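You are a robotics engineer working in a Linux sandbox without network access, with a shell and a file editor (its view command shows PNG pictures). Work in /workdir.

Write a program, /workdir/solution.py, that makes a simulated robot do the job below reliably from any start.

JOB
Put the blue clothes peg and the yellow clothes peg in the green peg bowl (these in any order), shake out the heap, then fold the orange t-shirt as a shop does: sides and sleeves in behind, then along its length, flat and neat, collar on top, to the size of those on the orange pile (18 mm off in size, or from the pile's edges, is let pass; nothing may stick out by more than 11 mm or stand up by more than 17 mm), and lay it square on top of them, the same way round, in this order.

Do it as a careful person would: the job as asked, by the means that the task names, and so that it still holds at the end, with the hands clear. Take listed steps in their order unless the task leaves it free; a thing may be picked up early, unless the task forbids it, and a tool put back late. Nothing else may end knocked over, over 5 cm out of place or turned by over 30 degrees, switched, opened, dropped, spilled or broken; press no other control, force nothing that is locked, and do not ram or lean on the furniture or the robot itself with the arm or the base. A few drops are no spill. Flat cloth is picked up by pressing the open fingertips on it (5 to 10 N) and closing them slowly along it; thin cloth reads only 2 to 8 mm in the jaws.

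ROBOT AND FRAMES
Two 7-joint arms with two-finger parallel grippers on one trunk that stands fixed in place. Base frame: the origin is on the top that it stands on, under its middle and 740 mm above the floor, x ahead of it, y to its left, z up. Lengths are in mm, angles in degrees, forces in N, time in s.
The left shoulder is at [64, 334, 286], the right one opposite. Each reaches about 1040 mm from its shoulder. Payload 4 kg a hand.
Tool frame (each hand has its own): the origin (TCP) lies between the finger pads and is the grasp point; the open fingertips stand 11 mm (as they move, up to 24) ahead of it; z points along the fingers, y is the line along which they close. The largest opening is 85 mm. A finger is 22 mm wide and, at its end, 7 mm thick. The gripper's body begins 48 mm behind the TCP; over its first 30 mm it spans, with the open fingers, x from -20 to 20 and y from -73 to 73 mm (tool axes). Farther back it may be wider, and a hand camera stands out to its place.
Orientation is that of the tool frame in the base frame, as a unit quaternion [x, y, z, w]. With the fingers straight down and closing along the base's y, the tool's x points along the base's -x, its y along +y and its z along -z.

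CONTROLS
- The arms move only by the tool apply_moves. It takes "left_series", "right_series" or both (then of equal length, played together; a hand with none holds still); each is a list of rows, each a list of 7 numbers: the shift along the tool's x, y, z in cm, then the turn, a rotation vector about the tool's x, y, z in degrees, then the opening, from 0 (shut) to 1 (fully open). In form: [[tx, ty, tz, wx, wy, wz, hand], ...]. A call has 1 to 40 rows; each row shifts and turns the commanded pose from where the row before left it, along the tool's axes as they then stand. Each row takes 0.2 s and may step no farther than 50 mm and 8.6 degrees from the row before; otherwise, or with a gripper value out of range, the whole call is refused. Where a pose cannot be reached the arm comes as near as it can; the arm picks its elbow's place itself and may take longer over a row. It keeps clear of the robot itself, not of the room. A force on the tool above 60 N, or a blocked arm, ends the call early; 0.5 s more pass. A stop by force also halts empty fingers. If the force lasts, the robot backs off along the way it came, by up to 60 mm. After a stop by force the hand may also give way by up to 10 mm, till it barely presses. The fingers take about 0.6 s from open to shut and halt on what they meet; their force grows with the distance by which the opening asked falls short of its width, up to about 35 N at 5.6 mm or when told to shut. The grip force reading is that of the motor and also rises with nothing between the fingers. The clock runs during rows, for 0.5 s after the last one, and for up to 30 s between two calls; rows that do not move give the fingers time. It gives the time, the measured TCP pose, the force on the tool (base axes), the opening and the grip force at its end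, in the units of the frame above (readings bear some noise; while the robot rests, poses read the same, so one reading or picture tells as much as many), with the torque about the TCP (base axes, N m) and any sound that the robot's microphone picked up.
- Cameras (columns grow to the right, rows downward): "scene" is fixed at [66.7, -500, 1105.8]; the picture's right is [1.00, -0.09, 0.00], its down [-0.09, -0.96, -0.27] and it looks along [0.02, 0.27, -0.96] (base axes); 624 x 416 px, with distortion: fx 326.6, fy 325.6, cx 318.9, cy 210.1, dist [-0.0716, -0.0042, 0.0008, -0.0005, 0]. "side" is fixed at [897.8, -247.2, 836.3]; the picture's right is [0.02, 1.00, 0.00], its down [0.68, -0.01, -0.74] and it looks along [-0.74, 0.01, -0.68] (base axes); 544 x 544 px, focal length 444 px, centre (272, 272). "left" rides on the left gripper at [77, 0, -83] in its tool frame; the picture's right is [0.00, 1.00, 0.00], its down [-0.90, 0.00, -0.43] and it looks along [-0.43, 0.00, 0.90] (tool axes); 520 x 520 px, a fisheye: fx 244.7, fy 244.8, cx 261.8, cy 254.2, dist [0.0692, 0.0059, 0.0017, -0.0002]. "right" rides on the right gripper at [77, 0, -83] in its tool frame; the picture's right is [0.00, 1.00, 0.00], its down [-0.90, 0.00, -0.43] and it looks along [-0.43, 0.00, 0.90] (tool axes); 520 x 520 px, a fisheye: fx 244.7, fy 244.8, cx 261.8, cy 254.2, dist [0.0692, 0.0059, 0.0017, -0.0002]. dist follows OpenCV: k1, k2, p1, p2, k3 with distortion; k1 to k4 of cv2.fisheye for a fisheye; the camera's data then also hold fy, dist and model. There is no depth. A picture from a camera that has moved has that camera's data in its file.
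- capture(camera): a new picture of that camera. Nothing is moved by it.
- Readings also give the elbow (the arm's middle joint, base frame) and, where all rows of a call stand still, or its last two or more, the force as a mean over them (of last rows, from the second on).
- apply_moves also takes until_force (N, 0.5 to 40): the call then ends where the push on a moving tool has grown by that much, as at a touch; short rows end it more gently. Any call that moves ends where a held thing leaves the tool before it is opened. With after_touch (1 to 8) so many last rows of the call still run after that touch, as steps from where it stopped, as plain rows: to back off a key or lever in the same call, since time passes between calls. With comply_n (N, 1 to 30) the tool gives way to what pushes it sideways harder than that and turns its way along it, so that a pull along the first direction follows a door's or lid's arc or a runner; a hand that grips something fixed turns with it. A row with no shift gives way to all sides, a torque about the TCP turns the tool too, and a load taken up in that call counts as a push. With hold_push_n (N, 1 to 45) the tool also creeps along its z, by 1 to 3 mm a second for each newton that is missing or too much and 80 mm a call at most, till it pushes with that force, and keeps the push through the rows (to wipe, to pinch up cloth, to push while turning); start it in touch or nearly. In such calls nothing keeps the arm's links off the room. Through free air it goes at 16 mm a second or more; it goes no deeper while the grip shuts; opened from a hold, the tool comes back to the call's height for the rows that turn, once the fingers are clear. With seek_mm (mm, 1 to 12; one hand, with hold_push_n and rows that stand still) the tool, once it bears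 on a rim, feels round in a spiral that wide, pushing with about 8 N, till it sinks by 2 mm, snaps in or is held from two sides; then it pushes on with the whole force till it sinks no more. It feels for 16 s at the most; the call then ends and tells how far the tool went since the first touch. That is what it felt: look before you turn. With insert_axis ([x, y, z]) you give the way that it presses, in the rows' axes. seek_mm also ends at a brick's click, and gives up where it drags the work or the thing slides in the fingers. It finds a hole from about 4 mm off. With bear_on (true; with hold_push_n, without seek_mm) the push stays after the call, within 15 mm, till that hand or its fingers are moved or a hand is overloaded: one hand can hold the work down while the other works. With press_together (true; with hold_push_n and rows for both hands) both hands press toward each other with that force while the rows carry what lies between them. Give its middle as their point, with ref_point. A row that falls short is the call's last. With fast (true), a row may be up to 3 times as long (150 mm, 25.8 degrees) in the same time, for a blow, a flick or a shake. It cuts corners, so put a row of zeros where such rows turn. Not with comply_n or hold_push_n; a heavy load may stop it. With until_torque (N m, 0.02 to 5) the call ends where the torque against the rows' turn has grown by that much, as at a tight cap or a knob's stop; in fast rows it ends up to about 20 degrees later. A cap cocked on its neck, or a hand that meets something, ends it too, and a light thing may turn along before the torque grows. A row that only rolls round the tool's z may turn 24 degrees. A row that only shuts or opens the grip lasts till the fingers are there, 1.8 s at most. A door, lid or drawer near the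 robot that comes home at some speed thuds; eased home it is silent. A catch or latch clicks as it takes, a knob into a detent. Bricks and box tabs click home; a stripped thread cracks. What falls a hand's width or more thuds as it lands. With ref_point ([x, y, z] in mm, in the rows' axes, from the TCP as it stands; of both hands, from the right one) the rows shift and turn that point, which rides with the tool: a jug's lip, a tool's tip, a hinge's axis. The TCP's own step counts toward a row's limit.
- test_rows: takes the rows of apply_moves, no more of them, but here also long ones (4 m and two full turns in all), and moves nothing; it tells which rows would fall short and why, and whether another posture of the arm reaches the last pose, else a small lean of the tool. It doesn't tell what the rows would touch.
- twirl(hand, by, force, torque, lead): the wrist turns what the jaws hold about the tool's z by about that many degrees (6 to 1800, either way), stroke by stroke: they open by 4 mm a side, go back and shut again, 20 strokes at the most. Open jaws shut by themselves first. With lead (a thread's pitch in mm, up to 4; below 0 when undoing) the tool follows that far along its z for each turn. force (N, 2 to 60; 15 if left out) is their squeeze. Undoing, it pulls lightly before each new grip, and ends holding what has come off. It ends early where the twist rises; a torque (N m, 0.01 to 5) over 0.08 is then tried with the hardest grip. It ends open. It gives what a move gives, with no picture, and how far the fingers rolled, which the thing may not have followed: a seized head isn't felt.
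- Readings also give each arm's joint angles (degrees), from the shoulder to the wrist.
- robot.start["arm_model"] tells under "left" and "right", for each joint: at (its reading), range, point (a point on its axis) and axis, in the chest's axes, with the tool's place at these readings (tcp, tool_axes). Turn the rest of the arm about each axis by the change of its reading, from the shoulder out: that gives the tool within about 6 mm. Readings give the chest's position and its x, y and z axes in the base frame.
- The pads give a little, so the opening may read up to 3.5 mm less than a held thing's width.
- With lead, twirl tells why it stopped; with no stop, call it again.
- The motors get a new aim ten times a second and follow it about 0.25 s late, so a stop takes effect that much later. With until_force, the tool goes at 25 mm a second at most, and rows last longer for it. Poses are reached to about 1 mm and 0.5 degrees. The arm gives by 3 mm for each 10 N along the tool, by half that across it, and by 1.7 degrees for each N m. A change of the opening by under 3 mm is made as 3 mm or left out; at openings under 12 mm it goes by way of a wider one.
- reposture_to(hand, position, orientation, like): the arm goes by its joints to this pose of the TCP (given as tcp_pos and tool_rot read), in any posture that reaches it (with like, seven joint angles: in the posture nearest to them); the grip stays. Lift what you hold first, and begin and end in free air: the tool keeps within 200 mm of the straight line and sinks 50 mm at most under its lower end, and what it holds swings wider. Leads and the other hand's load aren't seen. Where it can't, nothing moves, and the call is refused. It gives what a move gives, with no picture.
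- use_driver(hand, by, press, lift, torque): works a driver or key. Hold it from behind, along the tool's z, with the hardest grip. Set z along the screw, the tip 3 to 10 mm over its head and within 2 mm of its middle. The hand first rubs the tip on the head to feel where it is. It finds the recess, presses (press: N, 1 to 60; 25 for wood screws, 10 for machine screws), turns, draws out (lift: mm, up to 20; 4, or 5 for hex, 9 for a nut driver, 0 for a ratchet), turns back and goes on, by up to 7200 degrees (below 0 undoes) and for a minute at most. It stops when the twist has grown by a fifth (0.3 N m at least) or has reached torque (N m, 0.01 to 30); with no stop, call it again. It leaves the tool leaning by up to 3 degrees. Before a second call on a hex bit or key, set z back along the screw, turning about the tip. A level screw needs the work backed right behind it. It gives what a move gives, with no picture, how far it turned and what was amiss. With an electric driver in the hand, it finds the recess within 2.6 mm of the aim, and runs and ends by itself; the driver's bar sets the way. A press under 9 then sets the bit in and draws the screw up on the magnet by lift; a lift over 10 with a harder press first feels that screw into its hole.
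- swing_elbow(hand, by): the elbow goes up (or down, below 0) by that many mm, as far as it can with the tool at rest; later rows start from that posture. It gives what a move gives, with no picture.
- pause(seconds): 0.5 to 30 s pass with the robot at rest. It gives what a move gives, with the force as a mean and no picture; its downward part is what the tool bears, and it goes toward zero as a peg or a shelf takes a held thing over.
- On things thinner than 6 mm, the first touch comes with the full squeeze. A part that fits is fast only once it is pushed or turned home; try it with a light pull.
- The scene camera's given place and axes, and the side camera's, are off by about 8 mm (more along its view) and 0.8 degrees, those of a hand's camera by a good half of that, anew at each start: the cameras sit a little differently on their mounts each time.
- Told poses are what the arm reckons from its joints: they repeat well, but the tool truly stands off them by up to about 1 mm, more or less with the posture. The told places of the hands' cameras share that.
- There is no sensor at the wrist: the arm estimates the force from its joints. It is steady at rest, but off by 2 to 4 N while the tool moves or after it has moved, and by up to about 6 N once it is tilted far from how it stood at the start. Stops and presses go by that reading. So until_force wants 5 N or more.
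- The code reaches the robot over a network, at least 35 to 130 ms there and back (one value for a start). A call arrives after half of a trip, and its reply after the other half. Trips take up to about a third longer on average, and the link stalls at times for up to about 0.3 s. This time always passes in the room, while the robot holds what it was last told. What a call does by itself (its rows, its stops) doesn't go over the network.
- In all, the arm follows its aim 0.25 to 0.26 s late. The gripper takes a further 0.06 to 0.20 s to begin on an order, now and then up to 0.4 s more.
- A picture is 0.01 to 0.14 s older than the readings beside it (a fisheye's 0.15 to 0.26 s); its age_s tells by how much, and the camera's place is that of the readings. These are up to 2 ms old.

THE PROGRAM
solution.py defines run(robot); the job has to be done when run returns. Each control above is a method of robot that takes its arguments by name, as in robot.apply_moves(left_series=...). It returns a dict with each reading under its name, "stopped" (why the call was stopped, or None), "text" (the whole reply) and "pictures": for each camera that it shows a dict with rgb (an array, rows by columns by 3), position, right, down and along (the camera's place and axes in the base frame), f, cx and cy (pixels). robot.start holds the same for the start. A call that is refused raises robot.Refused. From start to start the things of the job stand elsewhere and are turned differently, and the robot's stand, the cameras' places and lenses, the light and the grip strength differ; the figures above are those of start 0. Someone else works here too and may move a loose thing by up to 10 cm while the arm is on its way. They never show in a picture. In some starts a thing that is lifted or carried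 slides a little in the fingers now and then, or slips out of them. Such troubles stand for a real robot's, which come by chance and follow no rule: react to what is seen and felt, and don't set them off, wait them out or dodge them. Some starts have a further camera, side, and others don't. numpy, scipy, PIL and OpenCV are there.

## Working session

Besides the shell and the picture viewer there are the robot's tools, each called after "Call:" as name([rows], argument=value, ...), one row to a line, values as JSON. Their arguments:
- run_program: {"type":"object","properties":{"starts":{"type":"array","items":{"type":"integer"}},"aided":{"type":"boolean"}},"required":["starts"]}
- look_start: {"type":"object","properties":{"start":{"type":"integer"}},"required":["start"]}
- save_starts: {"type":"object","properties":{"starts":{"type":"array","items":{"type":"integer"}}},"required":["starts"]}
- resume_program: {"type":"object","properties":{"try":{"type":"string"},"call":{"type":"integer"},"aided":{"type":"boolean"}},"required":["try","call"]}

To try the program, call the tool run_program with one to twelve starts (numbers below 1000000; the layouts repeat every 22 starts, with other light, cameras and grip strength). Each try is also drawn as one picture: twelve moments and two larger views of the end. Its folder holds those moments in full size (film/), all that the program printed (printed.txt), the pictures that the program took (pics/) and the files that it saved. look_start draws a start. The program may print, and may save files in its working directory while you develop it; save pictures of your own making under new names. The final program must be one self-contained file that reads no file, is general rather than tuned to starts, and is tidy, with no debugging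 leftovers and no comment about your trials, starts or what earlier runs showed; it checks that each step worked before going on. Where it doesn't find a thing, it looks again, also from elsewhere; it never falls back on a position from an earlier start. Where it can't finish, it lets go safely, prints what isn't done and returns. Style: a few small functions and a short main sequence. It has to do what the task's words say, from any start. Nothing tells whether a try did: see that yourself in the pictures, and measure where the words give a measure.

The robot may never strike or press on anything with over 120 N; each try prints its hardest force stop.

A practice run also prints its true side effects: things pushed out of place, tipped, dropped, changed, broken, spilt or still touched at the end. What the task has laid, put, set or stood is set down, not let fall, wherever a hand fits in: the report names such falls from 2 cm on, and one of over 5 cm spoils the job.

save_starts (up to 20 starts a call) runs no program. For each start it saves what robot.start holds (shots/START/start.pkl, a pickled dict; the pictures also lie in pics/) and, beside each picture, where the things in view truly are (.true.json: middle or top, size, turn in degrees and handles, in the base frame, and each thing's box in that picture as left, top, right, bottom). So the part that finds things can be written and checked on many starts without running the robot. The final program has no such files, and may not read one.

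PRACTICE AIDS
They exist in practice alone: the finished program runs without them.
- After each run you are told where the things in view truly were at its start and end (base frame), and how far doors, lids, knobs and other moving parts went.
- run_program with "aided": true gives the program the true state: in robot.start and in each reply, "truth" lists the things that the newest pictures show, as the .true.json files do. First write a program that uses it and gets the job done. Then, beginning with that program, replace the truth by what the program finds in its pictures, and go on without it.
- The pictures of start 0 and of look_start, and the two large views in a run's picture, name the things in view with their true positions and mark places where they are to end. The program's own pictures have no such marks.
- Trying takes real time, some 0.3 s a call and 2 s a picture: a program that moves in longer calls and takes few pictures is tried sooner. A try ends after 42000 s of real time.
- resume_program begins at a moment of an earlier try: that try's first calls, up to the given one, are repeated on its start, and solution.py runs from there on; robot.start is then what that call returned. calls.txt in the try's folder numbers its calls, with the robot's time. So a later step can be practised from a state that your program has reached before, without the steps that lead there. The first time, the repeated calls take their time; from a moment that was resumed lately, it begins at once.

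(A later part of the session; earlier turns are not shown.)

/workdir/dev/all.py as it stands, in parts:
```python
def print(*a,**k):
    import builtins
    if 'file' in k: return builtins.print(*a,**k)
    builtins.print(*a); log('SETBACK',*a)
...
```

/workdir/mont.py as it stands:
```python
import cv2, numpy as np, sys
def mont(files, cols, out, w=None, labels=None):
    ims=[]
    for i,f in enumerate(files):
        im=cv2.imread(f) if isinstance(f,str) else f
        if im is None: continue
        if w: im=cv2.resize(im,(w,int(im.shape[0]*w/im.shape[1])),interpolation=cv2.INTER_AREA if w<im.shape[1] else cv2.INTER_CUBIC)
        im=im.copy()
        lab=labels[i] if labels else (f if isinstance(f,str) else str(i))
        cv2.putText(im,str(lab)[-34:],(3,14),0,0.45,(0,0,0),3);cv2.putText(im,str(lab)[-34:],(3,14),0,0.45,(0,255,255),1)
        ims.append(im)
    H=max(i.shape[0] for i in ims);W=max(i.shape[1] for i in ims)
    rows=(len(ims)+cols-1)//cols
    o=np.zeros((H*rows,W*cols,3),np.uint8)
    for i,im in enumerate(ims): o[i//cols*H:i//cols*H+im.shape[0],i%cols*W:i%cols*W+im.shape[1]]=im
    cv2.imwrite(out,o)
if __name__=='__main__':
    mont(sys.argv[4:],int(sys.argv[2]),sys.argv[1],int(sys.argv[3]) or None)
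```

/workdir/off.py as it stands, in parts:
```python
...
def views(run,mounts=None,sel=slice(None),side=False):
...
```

```bash
cd /workdir && cat src/g_spread.py
```

```text
# ---------------------------------------------------------------- shaking out

SHIRT = vec(482, 346)
PATIENCE = 4200.0


class Bench(namedtuple("Bench", "free hem axis close far")):
    """Where the shirt is worked: the free cells, the place and heading for its hem, and the range of x for flings."""

    def point(self, short):
        return self.hem - short * toward(self.axis)


def extremity(mask, direction):
    """A place to pinch just inside the point that lies farthest this way."""
    cells = GRID[mask]
    return at(cells[np.linalg.norm(cells - cells[np.argmax(cells @ toward(direction)[:2])], axis=1) < 30].mean(0), 0)


def hem_heading(mask):
    """The heading toward the hem, if that shows as a straight edge with square corners."""
    cells, fills = GRID[mask], {}
    for direction in range(0, 360, 3):
        along, across = (cells @ turn(UP, direction)[:2, :2]).T
        end = across[along > along.max() - 110]
        if np.ptp(end) < 1.1 * SHIRT[1] and np.ptp(along) > 220:
            fills[direction] = len(end) * CELL ** 2 / 110 / max(np.ptp(end), SHIRT[1])
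    if max(fills.values(), default=0) > 0.87:
        return max(fills, key=fills.get)


def outline(mask, axis, least=0):
    """The box along the straight sides of the shirt, from the hem to the collar; the outer side may hang out of sight."""
    frame = Box(vec(0, 0, 0), axis, None)
    along, across = frame.local(GRID[mask]).T
    marks = along.min() + np.linspace(0.1, 0.53, 20) * np.ptp(along)
    sides = np.array([np.percentile(across[np.abs(along - mark) < 5], [0, 100]) for mark in marks])
    sides[:, 1] = np.maximum(sides[:, 1], sides[:, 0] + least)
    slope, offset = np.polyfit(marks, sides.mean(1), 1)
    frame = Box(frame.point(0, offset), axis + np.degrees(slope), None)
    along, across = frame.local(GRID[mask]).T
    hem, collar = np.percentile(along[np.abs(across) < 80], [0.1, 99.9])
    return Box(frame.point((hem + collar) / 2, 0), frame.axis, vec(collar - hem, np.median(np.diff(sides))))


def lies_flat(mask, shirt, free, leeway):
    """Whether the body shows in its full size, with both shoulders, as far as it lies on the table."""
    along, across = np.moveaxis(shirt.local(GRID), 2, 0)
    body = shirt.holds(GRID, -12) & (along + 0.45 * np.abs(across) < shirt.size[0] / 2 - 8) & (along < shirt.size[0] / 2 - 25)
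    return (np.abs(shirt.size - SHIRT) < (leeway, 20)).all() and area(body & grown(free, -10) & ~mask) < 300


def in_place(shirt, bench):
    """Whether the shirt lies along the bench, with the lines of its folds on the table."""
    middle = shirt._replace(size=vec(400, 246)).holds(GRID)
    return abs(wrapped(shirt.axis + 180 - bench.axis)) < 12 and abs(shirt.local(bench.point(220))[1]) < 40 and bench.free[middle].all()


def laying(run, height):
    """Distances from the end, heights and leans of a back swing that lands the low end first, and of the draw after it."""
    return [(run, height, 25), (run + 145, height, 38), (run + 145, height, 38), (run + 145, height - 75, 38),
            (run + 95, height - 175, 35), (45, 45, 5), (0, 12, 0)]


def lay_down(rig, ways):
    carry(rig, part(ways, 0, -5), 149)
    carry(rig, part(ways, -5, -3))
    rig.go(part(ways, -3))


def drawing_out(bench, yaw, run):
    """The way on which one hand lays the hanging shirt out along the table, well ahead of the shoulders."""
    line = bench._replace(hem=vec(max(bench.hem[0], 318), bench.hem[1], 0))
    end, rot = line.point(30), aim(yaw, -90)
    way = [touching(line.point(30 + short), z, turn(toward(line.axis + 90), 1.3 * lean) @ rot) for short, z, lean in laying(run, 630)]
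    return way + [touching(end, 18, rot, 36, 3), touching(end, 65, rot, 50, 2), touching(end, 200, rot, 50)]


def trail(rig, bench, point, facing):
    """Lifts the shirt by one pinch, shakes it and draws it out."""
    def begin(run):
        return rig.one([[bar_end(bar, 1, half_turn) for bar in bars] + drawing_out(bench, yaw, run)
                        for yaw in (0, -60, 60) for half_turn in (0, 180)])

    bars = descent(Bar(point, point[2], facing, 0), 45) + [Bar(point, point[2] + 200, facing, 0)]
    hand, way = first_in_reach(begin, (480, 370, 250))
    ways = pinch(rig, {hand: way})
    carry(rig, part(ways, 0, 2), 70)
    shake(rig, [hand], 90 * UP, 2)
    lay_down(rig, part(ways, 2))


def fling(rig, grip, routes, widest):
    """Lifts the shirt by two pinches to the start of a route, draws it taut, shakes it and lays it behind the hands."""
    def whole(route):
        rise = [Bar(*[a + share * (b - a) for a, b in zip(grip, route[0])])._replace(height=height * route[0].height)
                for share, height in ((0, 0.25), (0.25, 0.6), (0.5, 0.8), (0.75, 0.95))]
        return descent(grip) + rise + route + letting_go(route[-1], 0)

    ways = pinch(rig, begin_bars(rig, [whole(route) for route in routes], (0, 50)))
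    carry(rig, part(ways, 0, 5), 70)
    ways = widened(part(ways, 4), stretch(rig, widest) - grip.half - 8)
    rig.go(part(ways, 0, 1))
    shake(rig, HANDS, 70 * unit(routes[0][-1].middle - routes[0][0].middle) + 40 * UP, 2)
    lay_down(rig, part(ways, 1))


def by_a_corner(rig, bench, mask, variety=0):
    """Takes the corner that points to the nearer arm, or one so many degrees farther round."""
    middle = at(GRID[mask].mean(0), 0)
    foot = rig.chain["left" if middle[1] > 200 else "right"].foot
    handy = mask & grown(bench.free, -30) & near(foot, 760) & ~near(foot, 115) & ~near(vec(0, 0), 190)
    if not handy.any():
        raise Setback("the shirt is out of reach")
    direction = heading(foot - middle) + variety
    trail(rig, bench, extremity(handy, direction), direction - 90)


def by_the_end(rig, bench, mask):
    trail(rig, bench, extremity(mask, bench.axis + 180), bench.axis - 90)


def fling_inward(rig, bench, first, second, drop):
    """Lays the shirt toward the robot, so that what hung lowest, this far below the hands, lies farthest out."""
    grip, run = bar_on(first, second, 0), min(bench.far - bench.close, 320)
    stages = (0, drop + 70, -17, 1), (0, drop, -17, 2), (run, max(18, drop - run - 10), 0, 1), (run, 18, 0, 1)
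    routes = [[Bar(vec(bench.far - drawn, -330, 0), z, spin, grip.half, -lean if spin else lean, rows=rows) for drawn, z, lean, rows in stages]
              for spin in (0, 180 * np.sign(grip.facing))]
    fling(rig, grip, routes, 640)


def by_both_ends(rig, bench, mask):
    fling_inward(rig, bench, extremity(mask, bench.axis + 180), extremity(mask, bench.axis), 330)


def by_the_sleeves(rig, bench, mask):
    tip = extremity(mask, 0)
    other = max((extremity(mask, direction) for direction in (100, -100)), key=lambda p: np.linalg.norm(p - tip))
    fling_inward(rig, bench, tip, other, 400)


def by_the_shoulders(rig, bench, mask):
    collar = hem_heading(mask) + 180
    fling_inward(rig, bench, extremity(mask, collar + 50), extremity(mask, collar - 50), 430)


def by_the_hem(rig, bench, mask, turn_over=False):
    """Swings the collar out behind the hands and draws the hem to its place."""
    hem = bench.axis + wrapped(hem_heading(mask) - bench.axis)
    along = GRID @ toward(hem)[:2]
    grip = bar_on(*[extremity(mask & (along > along[mask].max() - 110), hem + side) for side in (40, -40)], hem)
    routes = [[Bar(bench.point(short), z, bench.axis + spin, grip.half, -lean if spin else lean) for short, z, lean in laying(250, 515)]
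              for spin in ((180, -180) if turn_over else (0, 180, -180))]
    fling(rig, grip, routes, 420)


def next_hold(bench, mask, flat, done):
    """How to take the shirt up next, given its shape and the holds so far (None after one that failed)."""
    recent = [hold for hold in done if hold][-5:]
    if hem_heading(mask) is not None:
        if recent[-1:] != [by_the_hem] or flat and done[-1] and recent.count(by_the_hem) < 4:
            return by_the_hem
        if not flat and recent.count(by_the_shoulders) < 2:
            return by_the_shoulders
    if done[-1:] in ([by_a_corner], [by_the_end]):
        return by_both_ends if np.ptp(GRID[mask] @ toward(bench.axis)[:2]) > 495 or done[-2:] == [by_the_end] * 2 else by_the_end
    return by_the_sleeves if done[-1:] == [by_both_ends] else by_a_corner


def see_shirt(eyes, bench):
    views = eyes.look({"left": bench.point(150), "right": bench.point(520)}) + [eyes.snap("scene")]
    return eyes.find("shirt", lambda seen: find_shirt(seen, bench.free), views)


def retrieve(rig, bench):
    """After a setback, lays out on the table what still hangs from a hand."""
    bearers = [hand for hand in HANDS if rig.holds(hand) and rig.tip(hand)[2] > 60][-1:]
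    open_hands(rig, [hand for hand in HANDS if hand not in bearers])
    if bearers:
        hand, way = rig.one([drawing_out(bench, yaw, run) for run in (480, 250) for yaw in (0, -90, 90, 180)], bearers)
        lay_down(rig, {hand: way})


def shake_out(rig, eyes, bench):
    """Works the shirt until it lies flat, print up, in its place; returns its outline."""
    done = []
    while True:
        mask, mark = see_shirt(eyes, bench)
        hem = hem_heading(mask)
        shirt = None if hem is None else outline(mask, hem - 180, SHIRT[1])
        flat = shirt is not None and lies_flat(mask, shirt, bench.free, 19 + done.count(by_the_hem))
        if flat and area(mark) > 800 and in_place(shirt, bench):
            return shirt
        if rig.state["clock"] > PATIENCE:
            raise Setback("the shirt does not come to lie flat")
        hold = next_hold(bench, mask, flat, done)
        manner = {by_a_corner: [150 * done.count(hold)], by_the_hem: [flat and area(mark) <= 800]}.get(hold, [])
        done.append(hold)
        try:
            hold(rig, bench, mask, *manner)
        except Setback as setback:
            print("Taking the shirt anew:", setback)
            done.append(None)
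            retrieve(rig, bench)
```

```bash
cd /workdir && cat src/h_fold.py src/i_main.py; cat mx.sh; cat dev/all.py; cat t36.py
```

```text
# ---------------------------------------------------------------- folding

ROLL = 13.0


def tuck(rig, shirt, offset):
    """Lifts the shirt along a line so far from its middle, and lets the side beyond it fall in behind."""
    out = toward(shirt.axis + 90 * np.sign(offset))
    grip = bar_on(shirt.point(28 - shirt.size[0] / 2, offset), shirt.point(shirt.size[0] / 2 - 42, offset), heading(out))
    held = grip._replace(half=grip.half + 4)
    down = held._replace(middle=held.middle + 12 * out, height=7, rows=2)
    route = [held._replace(middle=held.middle - 165 * out, height=175), held._replace(height=25), down]
    ways = pinch(rig, begin_bars(rig, [descent(grip) + route + letting_go(down, 8 * out)], (0, 20, 35)))
    carry(rig, part(ways, 0, 3), 40)
    rig.go(part(ways, 3))


def see_folded(eyes, bench, axis, width, slack):
    """The outline of the shirt, which should be about this wide and have nothing beyond its left side."""
    mask, mark = see_shirt(eyes, bench)
    shirt = outline(mask, axis)
    beyond = mask & (shirt.local(GRID)[..., 1] > shirt.size[1] / 2 + 9)
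    if abs(shirt.size[1] - width) > slack or abs(shirt.size[0] - SHIRT[0]) > 20 or area(beyond) > 150 or area(mark) < 800:
        raise Setback("a side has not folded in neatly")
    return shirt, mask, mark


def fold_sides(rig, eyes, bench, shirt, width):
    """Folds both sides and sleeves in behind; returns the outline of the strip."""
    tuck(rig, shirt, (width - ROLL) / 2)
    shirt = see_folded(eyes, bench, shirt.axis, (width + SHIRT[1]) / 2, 22)[0]
    tuck(rig, shirt, shirt.size[1] / 2 - width + ROLL)
    strip, mask, mark = see_folded(eyes, bench, shirt.axis, width, 9)
    if area(mask & ~strip.holds(GRID, 9)) > 150 or abs(strip.local(GRID[mark].mean(0))[1]) > 12:
        raise Setback("the sides have not folded in evenly")
    return strip


def pinch_layers(rig, ways):
    """Pinches folded cloth; a hand that has caught only the upper layers tries once more."""
    rest = pinch(rig, ways)
    thin = {hand: way for hand, way in ways.items() if rig.opening(hand) < 5}
    if thin:
        rig.go({hand: [Step(opening=way[0].opening, rows=3)] for hand, way in thin.items()})
        pinch(rig, thin)
    return rest


def lay_on_pile(rig, strip, pile):
    """Lifts the strip across its middle, so that it hangs folded, tips it over the pile's edge and draws it on."""
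    grip = Bar(strip.point(strip.size[0] / 2 - pile.size[0] - 11, 0), 0, strip.axis + 180, 54, 0, 14)
    facing = grip.facing + wrapped(pile.axis + 1 - grip.facing)
    held = grip._replace(half=55, splay=27)
    route = [grip._replace(height=90), held._replace(middle=grip.middle + vec(40, -20, 0), height=260),
             held._replace(middle=grip.middle + vec(90, -30, 0), height=290, facing=(grip.facing + facing) / 2),
             held._replace(middle=grip.middle + vec(70, 0, 0), height=310, facing=facing, lean=20)]
    arc = (-150, 250), (-140, 200), (-65, 190), (10, 150), (55, 95), (74, 36)
    route += [held._replace(middle=pile.point(along, 2), height=pile.middle[2] + height, facing=facing, lean=30) for along, height in arc]
    route.append(Bar(pile.point(102, 2), pile.middle[2] + 22, facing, grip.half + 3, 25, 13))
    ways = pinch_layers(rig, begin_bars(rig, [descent(grip, 50) + route + letting_go(route[-1], 8 * toward(facing))]))
    carry(rig, part(ways, 0, 4))
    carry(rig, part(ways, 4, -3), 44)
    rig.go(part(ways, -3))


def pat(rig, point, floor):
    """Presses a bump down with both fingertips."""
    hand, way = rig.one([[touching(point, z, aim(yaw, -90), 24) for z in (200, point[2] + 8, floor, 200)] for yaw in (0, 90, -90)])
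    rig.go({hand: way[:1]})
    rig.move({hand: way[1:2]}, pace=5, until_force=8)
    rig.go({hand: way[2:]})


def nudge(rig, pile, along, side):
    """Pushes cloth that overhangs a side of the pile back in, with the flanks of both fingertips."""
    places = [(pile.point(along, side * (pile.size[1] / 2 + out)), pile.middle[2] + z)
              for out, z in ((50, 160), (50, 30), (30, 11), (-5, 11), (25, 14), (50, 160))]
    hand, way = rig.one([[touching(place, z, aim(pile.axis + quarter, -90), 45, 4) for place, z in places] for quarter in (90, -90)])
    rig.go({hand: way})


def see_stack(eyes, pile, model):
    """The outline of the laid shirt, its cells, and points on its surface; its print has to lie as the model did."""
    views = eyes.look_at(pile.middle)
    stack = find_pile(views, near(pile.middle, 250))
    if stack is None or stack.middle[2] < pile.middle[2] + 10 or abs(wrapped(stack.axis - pile.axis)) > 7:
        raise Setback("the shirt does not lie square on the pile")
    mark = print_on(views, stack)
    if area(mark) < 0.8 * area(model) or np.abs(GRID[mark].mean(0) - GRID[model].mean(0)).max() > 16:
        raise Setback("the front of the shirt lies askew or in a pleat")
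    mask = blobs(cloth(views, pile.middle[2] + 14) & near(pile.middle, 250), 0)[0]
    surface = relief(views, stack._replace(middle=at(stack.middle, pile.middle[2]), size=stack.size - 30))
    return stack, GRID[grown(grown(mask, -3), 3)], surface


def neaten(rig, eyes, pile, model):
    """Nudges the laid shirt in where it overhangs, pats it flat where it stands up, and makes sure that it is neat."""
    nudges, pats = 3, 3
    while True:
        stack, cells, surface = see_stack(eyes, pile, model)
        places = pile.local(cells)
        along, across = places[np.abs(places[:, 1]).argmax()]
        rise = np.ptp(np.percentile(surface[:, 2], [50, 99])) if len(surface) else 0
        if nudges and abs(across) > pile.size[1] / 2 + 11:
            nudge(rig, pile, np.clip(along, -65, 65), np.sign(across))
            nudges -= 1
        elif pats and rise > 10:
            pat(rig, surface[surface[:, 2].argmax()], pile.middle[2] + 8)
            pats -= 1
        else:
            break
    size = pile.size + vec(12, 5)
    off = np.abs([places.max(0) - size / 2, places.min(0) + size / 2, np.ptp(places, axis=0) - size])
    if off.max() > 18 or not stack.holds(cells, vec(17, 12)).all() or rise > 16:
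        raise Setback("the shirt does not lie neatly on the pile")


def clear_pile(rig, eyes, bench, pile):
    """Takes the shirt off the pile, if it lies there."""
    points = relief(eyes.look_at(pile.middle), pile._replace(size=pile.size - 60))
    raised = points[points[:, 2] > pile.middle[2] + 16]
    if len(raised) > 60:
        corner = raised[np.argmax(raised @ toward(pile.axis - 120))]
        trail(rig, bench, at(corner, pile.middle[2] + 6), pile.axis)


# ---------------------------------------------------------------- the job

def make_room(rig, eyes, pile, rims):
    """Finds a place to spread the shirt, beside the board or where that stood; returns it and the pile as it then stands."""
    far = min(GRID[eyes.top & (np.abs(GRID[..., 1] - rig.chain["right"].foot[1]) < 5)][:, 0].max() - 60, 670)
    hem, axis, close = at(pile.point(135, -296), 0), pile.axis + 20, 420
    if np.linalg.norm(hem - rig.chain["left"].foot) > 700:
        pile = slide_board(rig, eyes, pile, Box(np.maximum(pile.middle, (340, 312, 0)), 0, pile.size), rims)
        hem, axis, close = vec(np.clip(far - 115, 259, 345), pile.middle[1] - 160, 0), 90, 170
    return Bench(eyes.top & ~pile.holds(GRID, 15), hem, axis, close, far), pile


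def stack_shirt(rig, eyes, bench, pile):
    """Shakes the shirt out, folds it and lays it on the pile; begins anew where the result is not neat."""
    while True:
        shirt = shake_out(rig, eyes, bench)
        try:
            strip = fold_sides(rig, eyes, bench, shirt, pile.size[1] - 3)
            views = eyes.look_at(pile.middle)
            pile = eyes.find("pile", lambda seen: find_pile(seen, near(pile.middle, 300)), views)
            lay_on_pile(rig, strip, pile)
            return neaten(rig, eyes, pile, print_on(views, pile))
        except Setback as setback:
            if rig.state["clock"] > 0.7 * PATIENCE:
                raise
            print("Folding anew:", setback)
            retrieve(rig, bench)
            clear_pile(rig, eyes, bench, pile)


def run(robot):
    rig = Rig(robot)
    undone = ["the pegs are not in the bowl", "the shirt is not folded neatly on the pile"]
    try:
        eyes = Eyes(rig)
        home = eyes.find("pile", lambda views: find_pile(views, eyes.top), eyes.latest)
        rims = board_rims(eyes, home)
        stow_pegs(rig, eyes)
        undone.pop(0)
        bench, pile = make_room(rig, eyes, home, rims)
        try:
            stack_shirt(rig, eyes, bench, pile)
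            undone = ["the board is not back in its place"]
        finally:
            retrieve(rig, bench)
            slide_board(rig, eyes, pile, home, rims)
    except (Setback, robot.Refused) as trouble:
        open_hands(rig, HANDS)
        print(f"Not done: {' and '.join(undone)} ({trouble}).")
#!/bin/bash
# mx.sh eN [run whose calibration to embed]
cd /workdir; (cat src/*.py dev/spy.py dev/util.py; [ -n "$2" ] && echo "MOUNTS=$(cat runs/$2/mounts.json)" && echo "TABLE=$(cat runs/$2/table.json)" && echo "BENCH=$(cat runs/$2/bench.json)"; cat dev/$1.py) > solution.py; python3 -m py_compile solution.py; date

def print(*a,**k):
    import builtins
    if 'file' in k: return builtins.print(*a,**k)
    builtins.print(*a); log('SETBACK',*a)
for _n in ('pat','clear_pile','push_board','take_peg','neaten','nudge'): named(_n)
_relief=relief
NEND=[0]
def relief(views,box):
    p=_relief(views,box); log('RELIEF',len(p),I(np.percentile(p[:,2],[1,10,50,90,99,100])) if len(p) else '', I(p[p[:,2].argmax()]) if len(p) else '')
    NEND[0]+=1
    try: metrics(); close_two(views,f'end{NEND[0]}')
    except Exception: log(traceback.format_exc())
    return p
_ss=see_stack
def see_stack(eyes,pile,model):
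    s,c,p=_ss(eyes,pile,model); P=pile.local(c); size=pile.size+vec(12,5)
    log('STACK off',I([P.max(0)-size/2,P.min(0)+size/2,np.ptp(P,axis=0)-size]),'out',I((np.abs(s.local(c))-s.size/2).max(0))); return s,c,p
_mr=make_room
def make_room(rig,eyes,pile,rims):
    keep(eyes); b,p=_mr(rig,eyes,pile,rims); log('BENCH',I(b.hem),b.axis,b.far,'pile',B(p)); json.dump([b.hem.tolist(),b.axis,b.far,p.middle.tolist(),p.axis,p.size.tolist(),pile.middle.tolist()],open('bench.json','w')); return b,p
_run=run
@guarded
def run(robot):
    spy=Spy(robot); SPY.append(spy); _run(spy); tell(spy)

def close_two(V,name):
    T=SPY[0].things; p=T['folded orange t-shirt']; b=Box(at(p['centre'],0),p['yaw']-90,vec(244,215)); t=T['orange t-shirt']
    a,c=np.meshgrid(np.arange(150,-150,-.8),np.arange(140,-140,-.8),indexing='ij'); P=b.point(a[...,None],c[...,None])+76*UP
    L,R=[cv2.remap(v.rgb,*v.pixels(P),cv2.INTER_CUBIC) for v in V[:2]]; R=R*L[100:250,165:185].mean((0,1))/R[100:250,165:185].mean((0,1))
    im=np.where((c>0)[...,None],L,R); im=np.ascontiguousarray((im+1.2*(im-cv2.GaussianBlur(im,(0,0),8))).clip(0,255).astype(np.uint8)[...,::-1])
    px=lambda a,c:(int((140-c)/.8),int((150-a)/.8))
    cv2.rectangle(im,px(122,107.5),px(-122,-107.5),(0,255,0),1)
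    for q in t['corners']: cv2.circle(im,px(*b.local(vec(*q))),3,(255,0,0),-1)
    for q,l in zip(t['own_corners']+[t['neck']],'hHSsN'): u,w=px(*b.local(vec(*q))); cv2.putText(im,l,(u-5,w+5),0,.5,(0,0,0),2)
    cv2.putText(im,f"top {t['top_z']}",(5,370),0,.55,(0,0,0),2); cv2.imwrite(name+'.png',im)
PATIENCE=1600
from off import *
import sys
for run,n in (('082_start80',516),('082_start124',None)):
    caps=[json.loads(l)['n'] for l in open(f'runs/{run}/caps.jsonl')]; F=sorted(glob.glob(f'runs/{run}/pics/*.png')); k=len(F)-len(caps)
    if n is None:
        last=int(np.load(sorted(glob.glob(f'runs/{run}/m*.npz'))[-1])['n']); n=min(c for c in caps if c>last)
    i=caps.index(n)+k; V=views(run,sel=slice(i,i+9)); ims=[]
    for v in V:
        m,s,w=fabric(v,4); print(run,v.file[-14:],v.wood.round(2),area(m)); im=rgbtop(v,4); edge(im,m); ims.append(cv2.resize(im[110:500,150:830],None,fx=.4,fy=.4))
    cv2.imwrite(f'/tmp/{run}.png',np.vstack([np.hstack(ims[j:j+3]) for j in (0,3,6)]))
cv2.imwrite('/tmp/a.png',np.hstack([cv2.imread('/tmp/082_start80.png'),cv2.imread('/tmp/082_start124.png')]))
```

```bash
cd /workdir && cat off.py; ls runs | tail -30; ls runs/082_start80 | head -30; ls runs/082_start80/pics | wc -l; cat dev/spy.py dev/util.py
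```

```text
import pickle,glob,time
for f in sorted(glob.glob('/workdir/src/*.py')): exec(open(f).read())
class Fake:
    Refused=KeyError
    def __init__(s,n=0): s.start=pickle.load(open(f'/workdir/shots/{n}/start.pkl','rb'))
def I(v): return np.round(np.asarray(v,float)).astype(int).tolist()
import cam, json, os
from mont import mont
def views(run,mounts=None,sel=slice(None),side=False):
    d=f'/workdir/runs/{run}'; n=int(run.split('start')[1])
    if mounts is None:
        mounts={c:np.zeros(6) for c in ('left','right','scene','side')}
        if os.path.exists(d+'/mounts.json'): mounts.update({k:np.array(v) for k,v in json.load(open(d+'/mounts.json')).items()})
    rig=Rig(Fake(n%22)); caps=[json.loads(l) for l in open(d+'/caps.jsonl')]
    F=sorted(glob.glob(d+'/pics/*.png')); k=len(F)-len(caps); out=[]
    for i,f in list(enumerate(F))[sel]:
        c=f[:-4].split('_')[-1]
        if c=='side' and not side: continue
        if i>=k: rig.state=caps[i-k]
        v=View(cam.load(f),c,mounts,rig.body(c)); v.file=f; v.state=rig.state; out.append(v)
    return out
def px(p): return (int(round(GRID.shape[1]-1-(p[1]-GRID[0,0,1])/CELL)),int(round(GRID.shape[0]-1-(p[0]-GRID[0,0,0])/CELL)))
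def poly(im,P,col=(0,255,0),closed=True): cv2.polylines(im,[np.array([px(p) for p in P])],closed,col,1,cv2.LINE_AA)
def edge(im,m,col=(255,255,0)): im[show(m&~ndimage.binary_erosion(m))]=col
def show(im):  # x up, y left
    return np.ascontiguousarray(im[::-1,::-1])
def rgbtop(v,z=0):
    c,s=v.top(z); return show((np.clip(np.exp(c)-4,0,255)*s[...,None]).astype(np.uint8)[...,::-1])
def grey(a,lo,hi): return show(cv2.cvtColor(np.clip((np.nan_to_num(a,nan=lo)-lo)/(hi-lo)*255,0,255).astype(np.uint8),cv2.COLOR_GRAY2BGR))
class Mock(Fake):
    """kinematics only"""
    def __init__(s,n=0):
        Fake.__init__(s,n); s.s={k:v for k,v in s.start.items() if k!='pictures'}; s.s['stopped']=None; s.rig=Rig(s); s.t=0
    def put(s,h,q):
        p,R,_,_=s.rig.chain[h].place(q); s.s=dict(s.s); s.s[h+'_tcp_pos']=p[0].tolist(); s.s[h+'_tool_rot']=Rotation.from_matrix(R[0]).as_quat().tolist(); s.s[h+'_joint angles']=np.degrees(q[0]).tolist()
    def apply_moves(s,**k):
        for h in HANDS:
            if h+'_series' in k:
                s.rig.state=s.s; p,R,q=s.rig.pos(h),s.rig.rot(h),s.rig.joints(h)
                for r in k[h+'_series'][:2 if 'until_force' in k and len(k)>2 else None]:
                    p=p+R@vec(*r[:3])*10; R=R@Rotation.from_rotvec(np.radians(r[3:6])).as_matrix(); q,_=s.rig.chain[h].solve(q,p,R,5)
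                s.put(h,q); s.s[h+'_opening']=max(r[6]*85,3); n=len(k[h+'_series'])
        s.t+=n*.2+.5; return s.s
    def reposture_to(s,hand,position,orientation,like): s.put(hand,np.radians([like])); s.t+=6; return s.s
    def swing_elbow(s,hand,by): print('(swing)',end=''); return s.s
    def pause(s,seconds): return s.s
def why(rig,hand,plan,others=None):
    ch=rig.chain[hand]
    if plan.posture is None: print('   no posture'); return
    q=plan.posture[None]; pos,rot=sampled(plan.way); out=[]
    for k in range(len(pos)):
        q,m=ch.solve(q,pos[k],rot[k],3); o=None if others is None else others[min(k,len(others)-1)]
        out.append((rig.room(hand,q,o)[0][0] if m[0]<6 else -m[0]/20,k/8,m[0],rig.room(hand,q,None)[0][0],I(np.degrees(q[0])),I(pos[k]),I(100*rot[k][:,2])))
    w=min(out); print('   %s room %.2f at leg %.2f miss %.0f alone %.2f q%s p%s z%s'%(hand,*w))
_begin=Rig.begin
VERB=[0.5]
def begin_v(self,plans):
    for h,p in plans.items():
        if p.room<VERB[0]: why(self,h,p,plans[OTHER[h]].track if len(plans)>1 else self.standing(OTHER[h]))
    return _begin(self,plans)
Rig.begin=begin_v
def mock(n=0):
    rig=Rig(Mock(n)); rig.stand_aside('right'); rig.stand_aside('left'); return rig
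def attempt_(name,f,*a):
    rig=a[0]; t=rig.robot.t; c=time.time(); print(name)
    try: f(*a); print('  ok sim %.1f cpu %.1f'%(rig.robot.t-t,time.time()-c))
    except Setback as e: print('  SETBACK',e)
074_start20
075_start20
076_start20
077_start20
078_start25
078_start26
078_start28
078_start31
078_start36
078_start37
079_start27
079_start32
079_start33
079_start34
079_start35
079_start38
079_start39
079_start41
079_start43
079_start44
079_start58
079_start59
080_start58
081_start59
082_start102
082_start103
082_start124
082_start125
082_start80
082_start81
bench.json
calls.txt
caps.jsonl
film
film.png
log.txt
m01.npz
m02.npz
m03.npz
m04.npz
m05.npz
m06.npz
m07.npz
m08.npz
m09.npz
m10.npz
m11.npz
m12.npz
m13.npz
m14.npz
m15.npz
m16.npz
m17.npz
m18.npz
mounts.json
pics
printed.txt
solution.py
table.json
texts.txt
230


MODEL={'left': {'at': [46.03, 36.11, 3.66, 42.81, -2.17, 101.08, 136.5], 'range': [[-175.0, 175.0], [-126.0, 126.0], [-175.0, 175.0], [2.0, 145.0], [-175.0, 175.0], [-117.0, 117.0], [-175.0, 175.0]], 'point': [[60.0, 330.0, -128.3], [63.9, 333.7, 0.0], [154.5, 248.9, 170.0], [236.3, 155.0, 339.7], [380.3, 9.6, 379.7], [455.6, -62.0, 400.2], [455.6, -62.2, 232.7]], 'axis': [[0.0, 0.0, -1.0], [0.7197, 0.6943, 0.0], [0.4092, -0.4241, 0.8079], [0.6824, 0.7301, 0.0376], [0.7118, -0.6753, 0.193], [0.6882, 0.7255, 0.0004], [0.0009, -0.0003, -1.0]], 'slides': [False, False, False, False, False, False, False], 'tcp': [455.8, -62.2, 90.7], 'tool_axes': [[-1.0, -0.0002, -0.0009], [-0.0002, 1.0, -0.0003], [0.0009, -0.0003, -1.0]]}, 'right': {'at': [-4.93, 27.28, 40.69, 75.53, -17.42, 83.31, -135.69], 'range': [[-175.0, 175.0], [-126.0, 126.0], [-175.0, 175.0], [2.0, 145.0], [-175.0, 175.0], [-117.0, 117.0], [-175.0, 175.0]], 'point': [[60.0, -330.0, -128.3], [59.5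, -335.4, 0.0], [155.0, -350.0, 187.0], [255.2, -353.8, 372.1], [407.3, -494.1, 346.4], [482.6, -567.6, 334.2], [482.8, -567.9, 166.8]], 'axis': [[0.0, 0.0, 1.0], [0.0859, 0.9963, 0.0], [-0.4566, 0.0394, -0.8888], [0.6425, 0.7057, -0.2988], [-0.71, 0.6948, 0.1144], [0.6993, 0.7148, -0.0014], [-0.0006, 0.0025, 1.0]], 'slides': [False, False, False, False, False, False, False], 'tcp': [482.9, -568.2, 24.7], 'tool_axes': [[-1.0, 0.0011, -0.0006], [0.0011, 1.0, -0.0025], [0.0006, -0.0025, -1.0]]}}
import time, json, traceback
def log(*a):
    with open("log.txt","a") as f: print(*a,file=f)
def I(v): return np.round(np.asarray(v,float)).astype(int).tolist()
class Spy:
    def __init__(s,robot):
        s.r=robot; s.start=dict(robot.start); s.start.setdefault('arm_model',MODEL); s.Refused=robot.Refused; s.t0=time.time(); s.n=0; s.last=s.start; s.things={}; s.note(s.start)
    def note(s,r,quiet=False):
        for t in r.get('truth') or []:
            if t['name']=='folded orange t-shirt' and t['centre'][2]<30: continue
            s.things[t['name']]=t
            if t['name']=='orange t-shirt':
                line=f"      T {I(t['own_corners'])} neck {I(t['neck'])} open {t['lies_open']} top {t['top_z']} C{I(np.array(t['corners'])[:,:2])}".replace(', ',',')
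                if line!=s.__dict__.get("line") and not quiet: log(line)
                s.line=line
    def __getattr__(s,name):
        def call(**kw):
            s.n+=1
            try: r=getattr(s.r,name)(**kw)
            except s.Refused as e: log(s.n,name,'REFUSED',e); raise
            if name=='test_rows': return r
            r={**{k:v for k,v in s.last.items() if k not in('truth','arm_model')},**r}; s.last=r
            hs=[h for h in HANDS if h+'_series' in kw or kw.get('hand')==h]
            log(f"{s.n} [{r['clock']:.0f}|{time.time()-s.t0:.0f}] {name[:5]} {kw.get('camera','')}",(r['stopped'] or '')[:90],*[f"{h[0].upper()}{I(r[h+'_tcp_pos'])} o{r[h+'_opening']} F{I(r[h+'_contact_force'])} q{I(r[h+'_joint angles'])}".replace(', ',',') for h in hs])
            s.note(r,name=="capture")
            with open('texts.txt','a') as f: print(s.n,name,[l for l in r.get('text','').split('\n') if not l.startswith(('left_','right_','chest','clock'))],file=f)
            if name=='capture':
                with open('caps.jsonl','a') as f: print(json.dumps({'n':s.n,'camera':kw['camera'],**{k:v for k,v in r.items() if k not in('pictures','text')}},default=lambda o:np.asarray(o).tolist()),file=f)
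            return r
        return call
_plan=Rig.plan
def plan_logged(self,hand,ways,*a,**k):
    t=time.process_time(); p=_plan(self,hand,ways,*a,**k)
    log('   plan',hand,'room %.2f'%p.room,'way',[i for i,w in enumerate(ways) if w is p.way],'of',len(ways),'cpu %.2f'%(time.process_time()-t)); return p
Rig.plan=plan_logged
SPY=[]
def begin(robot):
    spy=Spy(robot); rig=Rig(spy); SPY.append(spy)
    for h in HANDS:
        if rig.opening(h)<16: rig.asked[h]=0.
    return rig,spy

def B(b): return None if b is None else f"{I(b.middle)} ax{b.axis:.1f} {I(b.size)}"
def logged(name,fmt=B):
    f=globals()[name]
    def g(*a,**k):
        r=f(*a,**k); log('   >',name,fmt(r)); return r
    globals()[name]=g
for _n in ('find_table','find_pile','find_bowl','find_peg'): logged(_n)
def tell(spy):
    for k,t in spy.things.items():
        if 'yaw' in t: log('   TRUE',k,I(t['centre']),t['yaw'],t['tilt'])
def guarded(f):
    def run(robot):
        try: f(robot)
        except Exception: log(traceback.format_exc())
    return run
def keep(eyes):
    json.dump({k:v.tolist() for k,v in eyes.mounts.items()},open('mounts.json','w'))
    json.dump([eyes.table.middle.tolist(),eyes.table.axis,eyes.table.size.tolist()],open('table.json','w'))
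NSHOT=[0]
def shot(views,mask=None,pts=(),text='',lines=()):
    acc=0;w=0
    for v in views:
        c,s=v.top(4); k=s[...,None]*(1 if v.camera in HANDS else 1e-3); acc=acc+(np.exp(c)-4)*k; w=w+k
    im=np.ascontiguousarray(np.clip(acc/(w+1e-9),0,255).astype(np.uint8)[::-1,::-1,::-1])
    px=lambda p:(int(round(GRID.shape[1]-1-(p[1]-GRID[0,0,1])/CELL)),int(round(GRID.shape[0]-1-(p[0]-GRID[0,0,0])/CELL)))
    if mask is not None: im[(mask&~ndimage.binary_erosion(mask))[::-1,::-1]]=(255,255,0)
    for P in lines: cv2.polylines(im,[np.array([px(p) for p in P])],True,(0,255,0),1,cv2.LINE_AA)
    for p in pts: cv2.circle(im,px(p),5,(255,0,0),2)
    t=SPY[0].things.get('orange t-shirt')
    if t:
        for p,l in zip(t['own_corners']+[t['neck']],'hHSsN'): u,v=px(p); cv2.putText(im,l,(u-5,v+5),0,.5,(0,0,0),2)
        text+=f" open {t['lies_open']} top {t['top_z']:.0f}"
    k=10 if SPY[0].things["folded orange t-shirt"]["yaw"]>115 else 110; im=im[k:k+370,150:830].copy(); NSHOT[0]+=1
    cv2.putText(im,f"{SPY[0].n}: {text}",(3,362),0,.6,(0,0,0),4);cv2.putText(im,f"{SPY[0].n}: {text}",(3,362),0,.6,(255,255,255),1)
    cv2.imwrite(f'v{NSHOT[0]:02d}.png',im)
    if mask is not None: np.savez_compressed(f'm{NSHOT[0]:02d}.npz',mask=mask,truth=json.dumps(t),n=SPY[0].n,text=text)
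def pegs(rig,eyes):
    for c,o in (('blue',-13),('yellow',13)):
        for k in range(4):
            try:
                if stow_peg(rig,eyes,c,o): break
            except Setback as e:
                log('SETBACK',e); eyes.latest=eyes.look_round()
def old_eyes(rig):
    e=Eyes.__new__(Eyes); e.rig=rig; e.mounts={k:np.array(v) for k,v in MOUNTS.items()}
    e.table=Box(np.array(TABLE[0]),TABLE[1],np.array(TABLE[2])); e.top=e.table.holds(GRID,10); keep(e); return e
def corners(b): return [b.point(i*b.size[0]/2,j*b.size[1]/2) for i,j in((1,1),(1,-1),(-1,-1),(-1,1))]
def profile(rig,eyes,p,hand='right',az=90,dist=300,z=170):
    rig.one([[Step(at(at(p,0)-dist*toward(az),z),aim(az,-48,180),85)],[Step(at(at(p,0)-dist*toward(az),z-70),aim(az,-25,0),85)]][1:],[hand]); rig.wait(.5); eyes.snap(hand)
_fs=find_shirt
def find_shirt(V,free):
    r=_fs(V,free)
    if r is not None:
        m,w=r; h=hem_heading(m); s=outline(m,-90 if h is None else h-180,0 if h is None else 346)
        log('SHIRT',h,B(s),'print',area(w),I(s.local(GRID[w].mean(0))) if w.any() else ''); shot(V,m,[],f'{LAST[0]} hem {h} {I(s.size)}',[corners(s)])
    return r
LAST=['']
def named(name):
    f=globals()[name]
    def g(*a,**k):
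        log('STEP',name); LAST[0]=name[-7:]; return f(*a,**k)
    globals()[name]=g
for _n in ('by_a_corner','by_the_end','by_both_ends','by_the_sleeves','by_the_hem','by_the_shoulders','tuck','lay_on_pile'): named(_n)
def side(rig):
    try: rig.robot.capture(camera='side')
    except Exception: pass
def close_shot(views,p,height,name,lines=()):
    g=np.stack(np.meshgrid(np.arange(170,-170,-.7)+p[0],np.arange(170,-170,-.7)+p[1],indexing='ij'),-1); ims=[]
    for v in views:
        if v.camera not in HANDS: continue
        c,r=v.pixels(np.dstack([g,np.full(g.shape[:2],height)])); im=np.ascontiguousarray(cv2.remap(v.rgb,c,r,cv2.INTER_CUBIC).clip(0,255).astype(np.uint8)[...,::-1])
        px=lambda q:(int((170+p[1]-q[1])/.7),int((170+p[0]-q[0])/.7))
        for P in lines: cv2.polylines(im,[np.array([px(q) for q in P])],True,(0,255,0),1,cv2.LINE_AA)
        t=SPY[0].things.get('orange t-shirt')
        if t:
            for q in t['corners']: cv2.circle(im,px(q),3,(255,0,0),-1)
            for q,l in zip(t['own_corners']+[t['neck']],'hHSsN'): u,w=px(q); cv2.putText(im,l,(u-5,w+5),0,.5,(0,0,0),2)
            cv2.putText(im,f"top {t['top_z']}",(5,478),0,.6,(255,255,255),2)
        ims.append(im)
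    cv2.imwrite(name+'.png',np.hstack(ims))
def true_pile(spy):
    t=spy.things.get('folded orange t-shirt')
    return [corners(Box(vec(*t['centre']),t['yaw']-90,vec(244,215)))] if t else []
def stepwise(rig,ways,cuts,pace):
    for a,b in zip(cuts,cuts[1:]):
        carry(rig,part(ways,a,b),pace); side(rig)
def resumed(robot):
    rig,spy=begin(robot); eyes=old_eyes(rig); b=BENCH
    pile=Box(vec(*b[3]),b[4],vec(*b[5]))
    return rig,spy,eyes,pile,Bench(eyes.top&~pile.holds(GRID,15),vec(*b[0]),b[1],b[2])
def metrics(tag=''):
    T=SPY[0].things; t=T['orange t-shirt']; p=T['folded orange t-shirt']; b=Box(vec(*p['centre']),p['yaw']-90,None)
    c=b.local(np.array(t['corners'])); c=c[np.argsort(c[:,0])]; lo=c[:2][np.argsort(c[:2,1])]; hi=c[2:][np.argsort(c[2:,1])]
    log('METRIC',tag,'fold',I(hi),'w',I(np.ptp(hi[:,1])),'loose',I(lo),'w',I(np.ptp(lo[:,1])),'hem',I(b.local(np.array(t['own_corners'][:2]))),'neck',I(b.local(np.array(t['neck']))),'top',t['top_z'])
```

```bash
cd /workdir && cat > t37.py <<'EOF'
from off import *
import sys
for d in sorted(glob.glob('runs/'+sys.argv[1]+'*')):
    run=d.split('/')[1]
    try: V=views(run)
    except Exception as e: print(run,e); continue
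    for c in ('left','right','scene'):
        W=np.array([v.wood for v in V if v.camera==c])
        if not len(W): continue
        D=W-W[0]
        print(run,c,len(W),'first',W[0].round(2),'dev pct',np.percentile(D,[0,5,50,95,100],0).T.round(2).tolist())
EOF
time ./py t37.py 082; ls runs/079_start27/pics | wc -l
```

```text
082_start102 left 16 first [0.04 0.15] dev pct [[-0.01, -0.0, 0.01, 0.02, 0.02], [-0.01, -0.01, 0.01, 0.06, 0.06]]
082_start102 right 16 first [0.11 0.22] dev pct [[-0.02, -0.01, 0.0, 0.02, 0.02], [-0.01, -0.01, 0.01, 0.05, 0.06]]
082_start102 scene 13 first [0.1  0.21] dev pct [[0.0, 0.0, 0.01, 0.02, 0.02], [0.0, 0.01, 0.02, 0.07, 0.07]]
082_start103 left 51 first [0.07 0.21] dev pct [[-0.01, -0.01, -0.01, 0.0, 0.01], [-0.01, -0.01, -0.01, 0.01, 0.03]]
082_start103 right 51 first [0.12 0.22] dev pct [[-0.02, -0.02, -0.01, 0.0, 0.0], [-0.02, -0.02, -0.01, 0.01, 0.01]]
082_start103 scene 48 first [0.13 0.28] dev pct [[-0.03, -0.03, -0.0, -0.0, 0.0], [-0.06, -0.05, -0.0, 0.01, 0.01]]
082_start124 left 32 first [0.08 0.18] dev pct [[-0.01, -0.0, 0.02, 0.19, 0.39], [-0.01, -0.01, 0.05, 0.09, 0.14]]
082_start124 right 32 first [0.1  0.19] dev pct [[-0.02, -0.01, 0.01, 0.02, 0.02], [-0.02, -0.02, 0.02, 0.04, 0.05]]
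082_start124 scene 29 first [0.14 0.2 ] dev pct [[-0.01, -0.0, 0.01, 0.02, 0.03], [-0.0, 0.0, 0.04, 0.08, 0.08]]
082_start125 left 29 first [0.11 0.26] dev pct [[-0.01, -0.01, -0.01, 0.01, 0.01], [-0.01, -0.01, -0.0, 0.03, 0.03]]
082_start125 right 29 first [0.08 0.21] dev pct [[-0.01, -0.01, -0.01, 0.04, 0.04], [-0.03, -0.02, -0.01, -0.0, 0.01]]
082_start125 scene 26 first [0.13 0.24] dev pct [[-0.02, -0.02, -0.01, -0.0, 0.0], [-0.04, -0.04, -0.02, -0.01, 0.0]]
082_start80 left 39 first [0.11 0.23] dev pct [[-0.01, -0.01, 0.02, 0.37, 0.37], [-0.01, -0.01, 0.04, 0.14, 0.14]]
082_start80 right 39 first [0.08 0.22] dev pct [[-0.02, -0.01, 0.0, 0.02, 0.02], [-0.01, -0.01, 0.01, 0.04, 0.06]]
082_start80 scene 36 first [0.06 0.21] dev pct [[0.0, 0.0, 0.02, 0.03, 0.03], [0.0, 0.01, 0.03, 0.07, 0.07]]
082_start81 left 44 first [0.1  0.23] dev pct [[-0.01, -0.01, -0.01, 0.0, 0.01], [-0.01, -0.01, -0.0, 0.02, 0.04]]
082_start81 right 44 first [0.09 0.27] dev pct [[-0.01, -0.01, -0.01, 0.04, 0.05], [-0.03, -0.02, -0.01, 0.0, 0.01]]
082_start81 scene 41 first [0.12 0.27] dev pct [[-0.0, -0.0, 0.02, 0.02, 0.02], [-0.0, -0.0, 0.05, 0.05, 0.06]]
164
real	0m38.402s
user	0m37.259s
sys	0m2.562s
```

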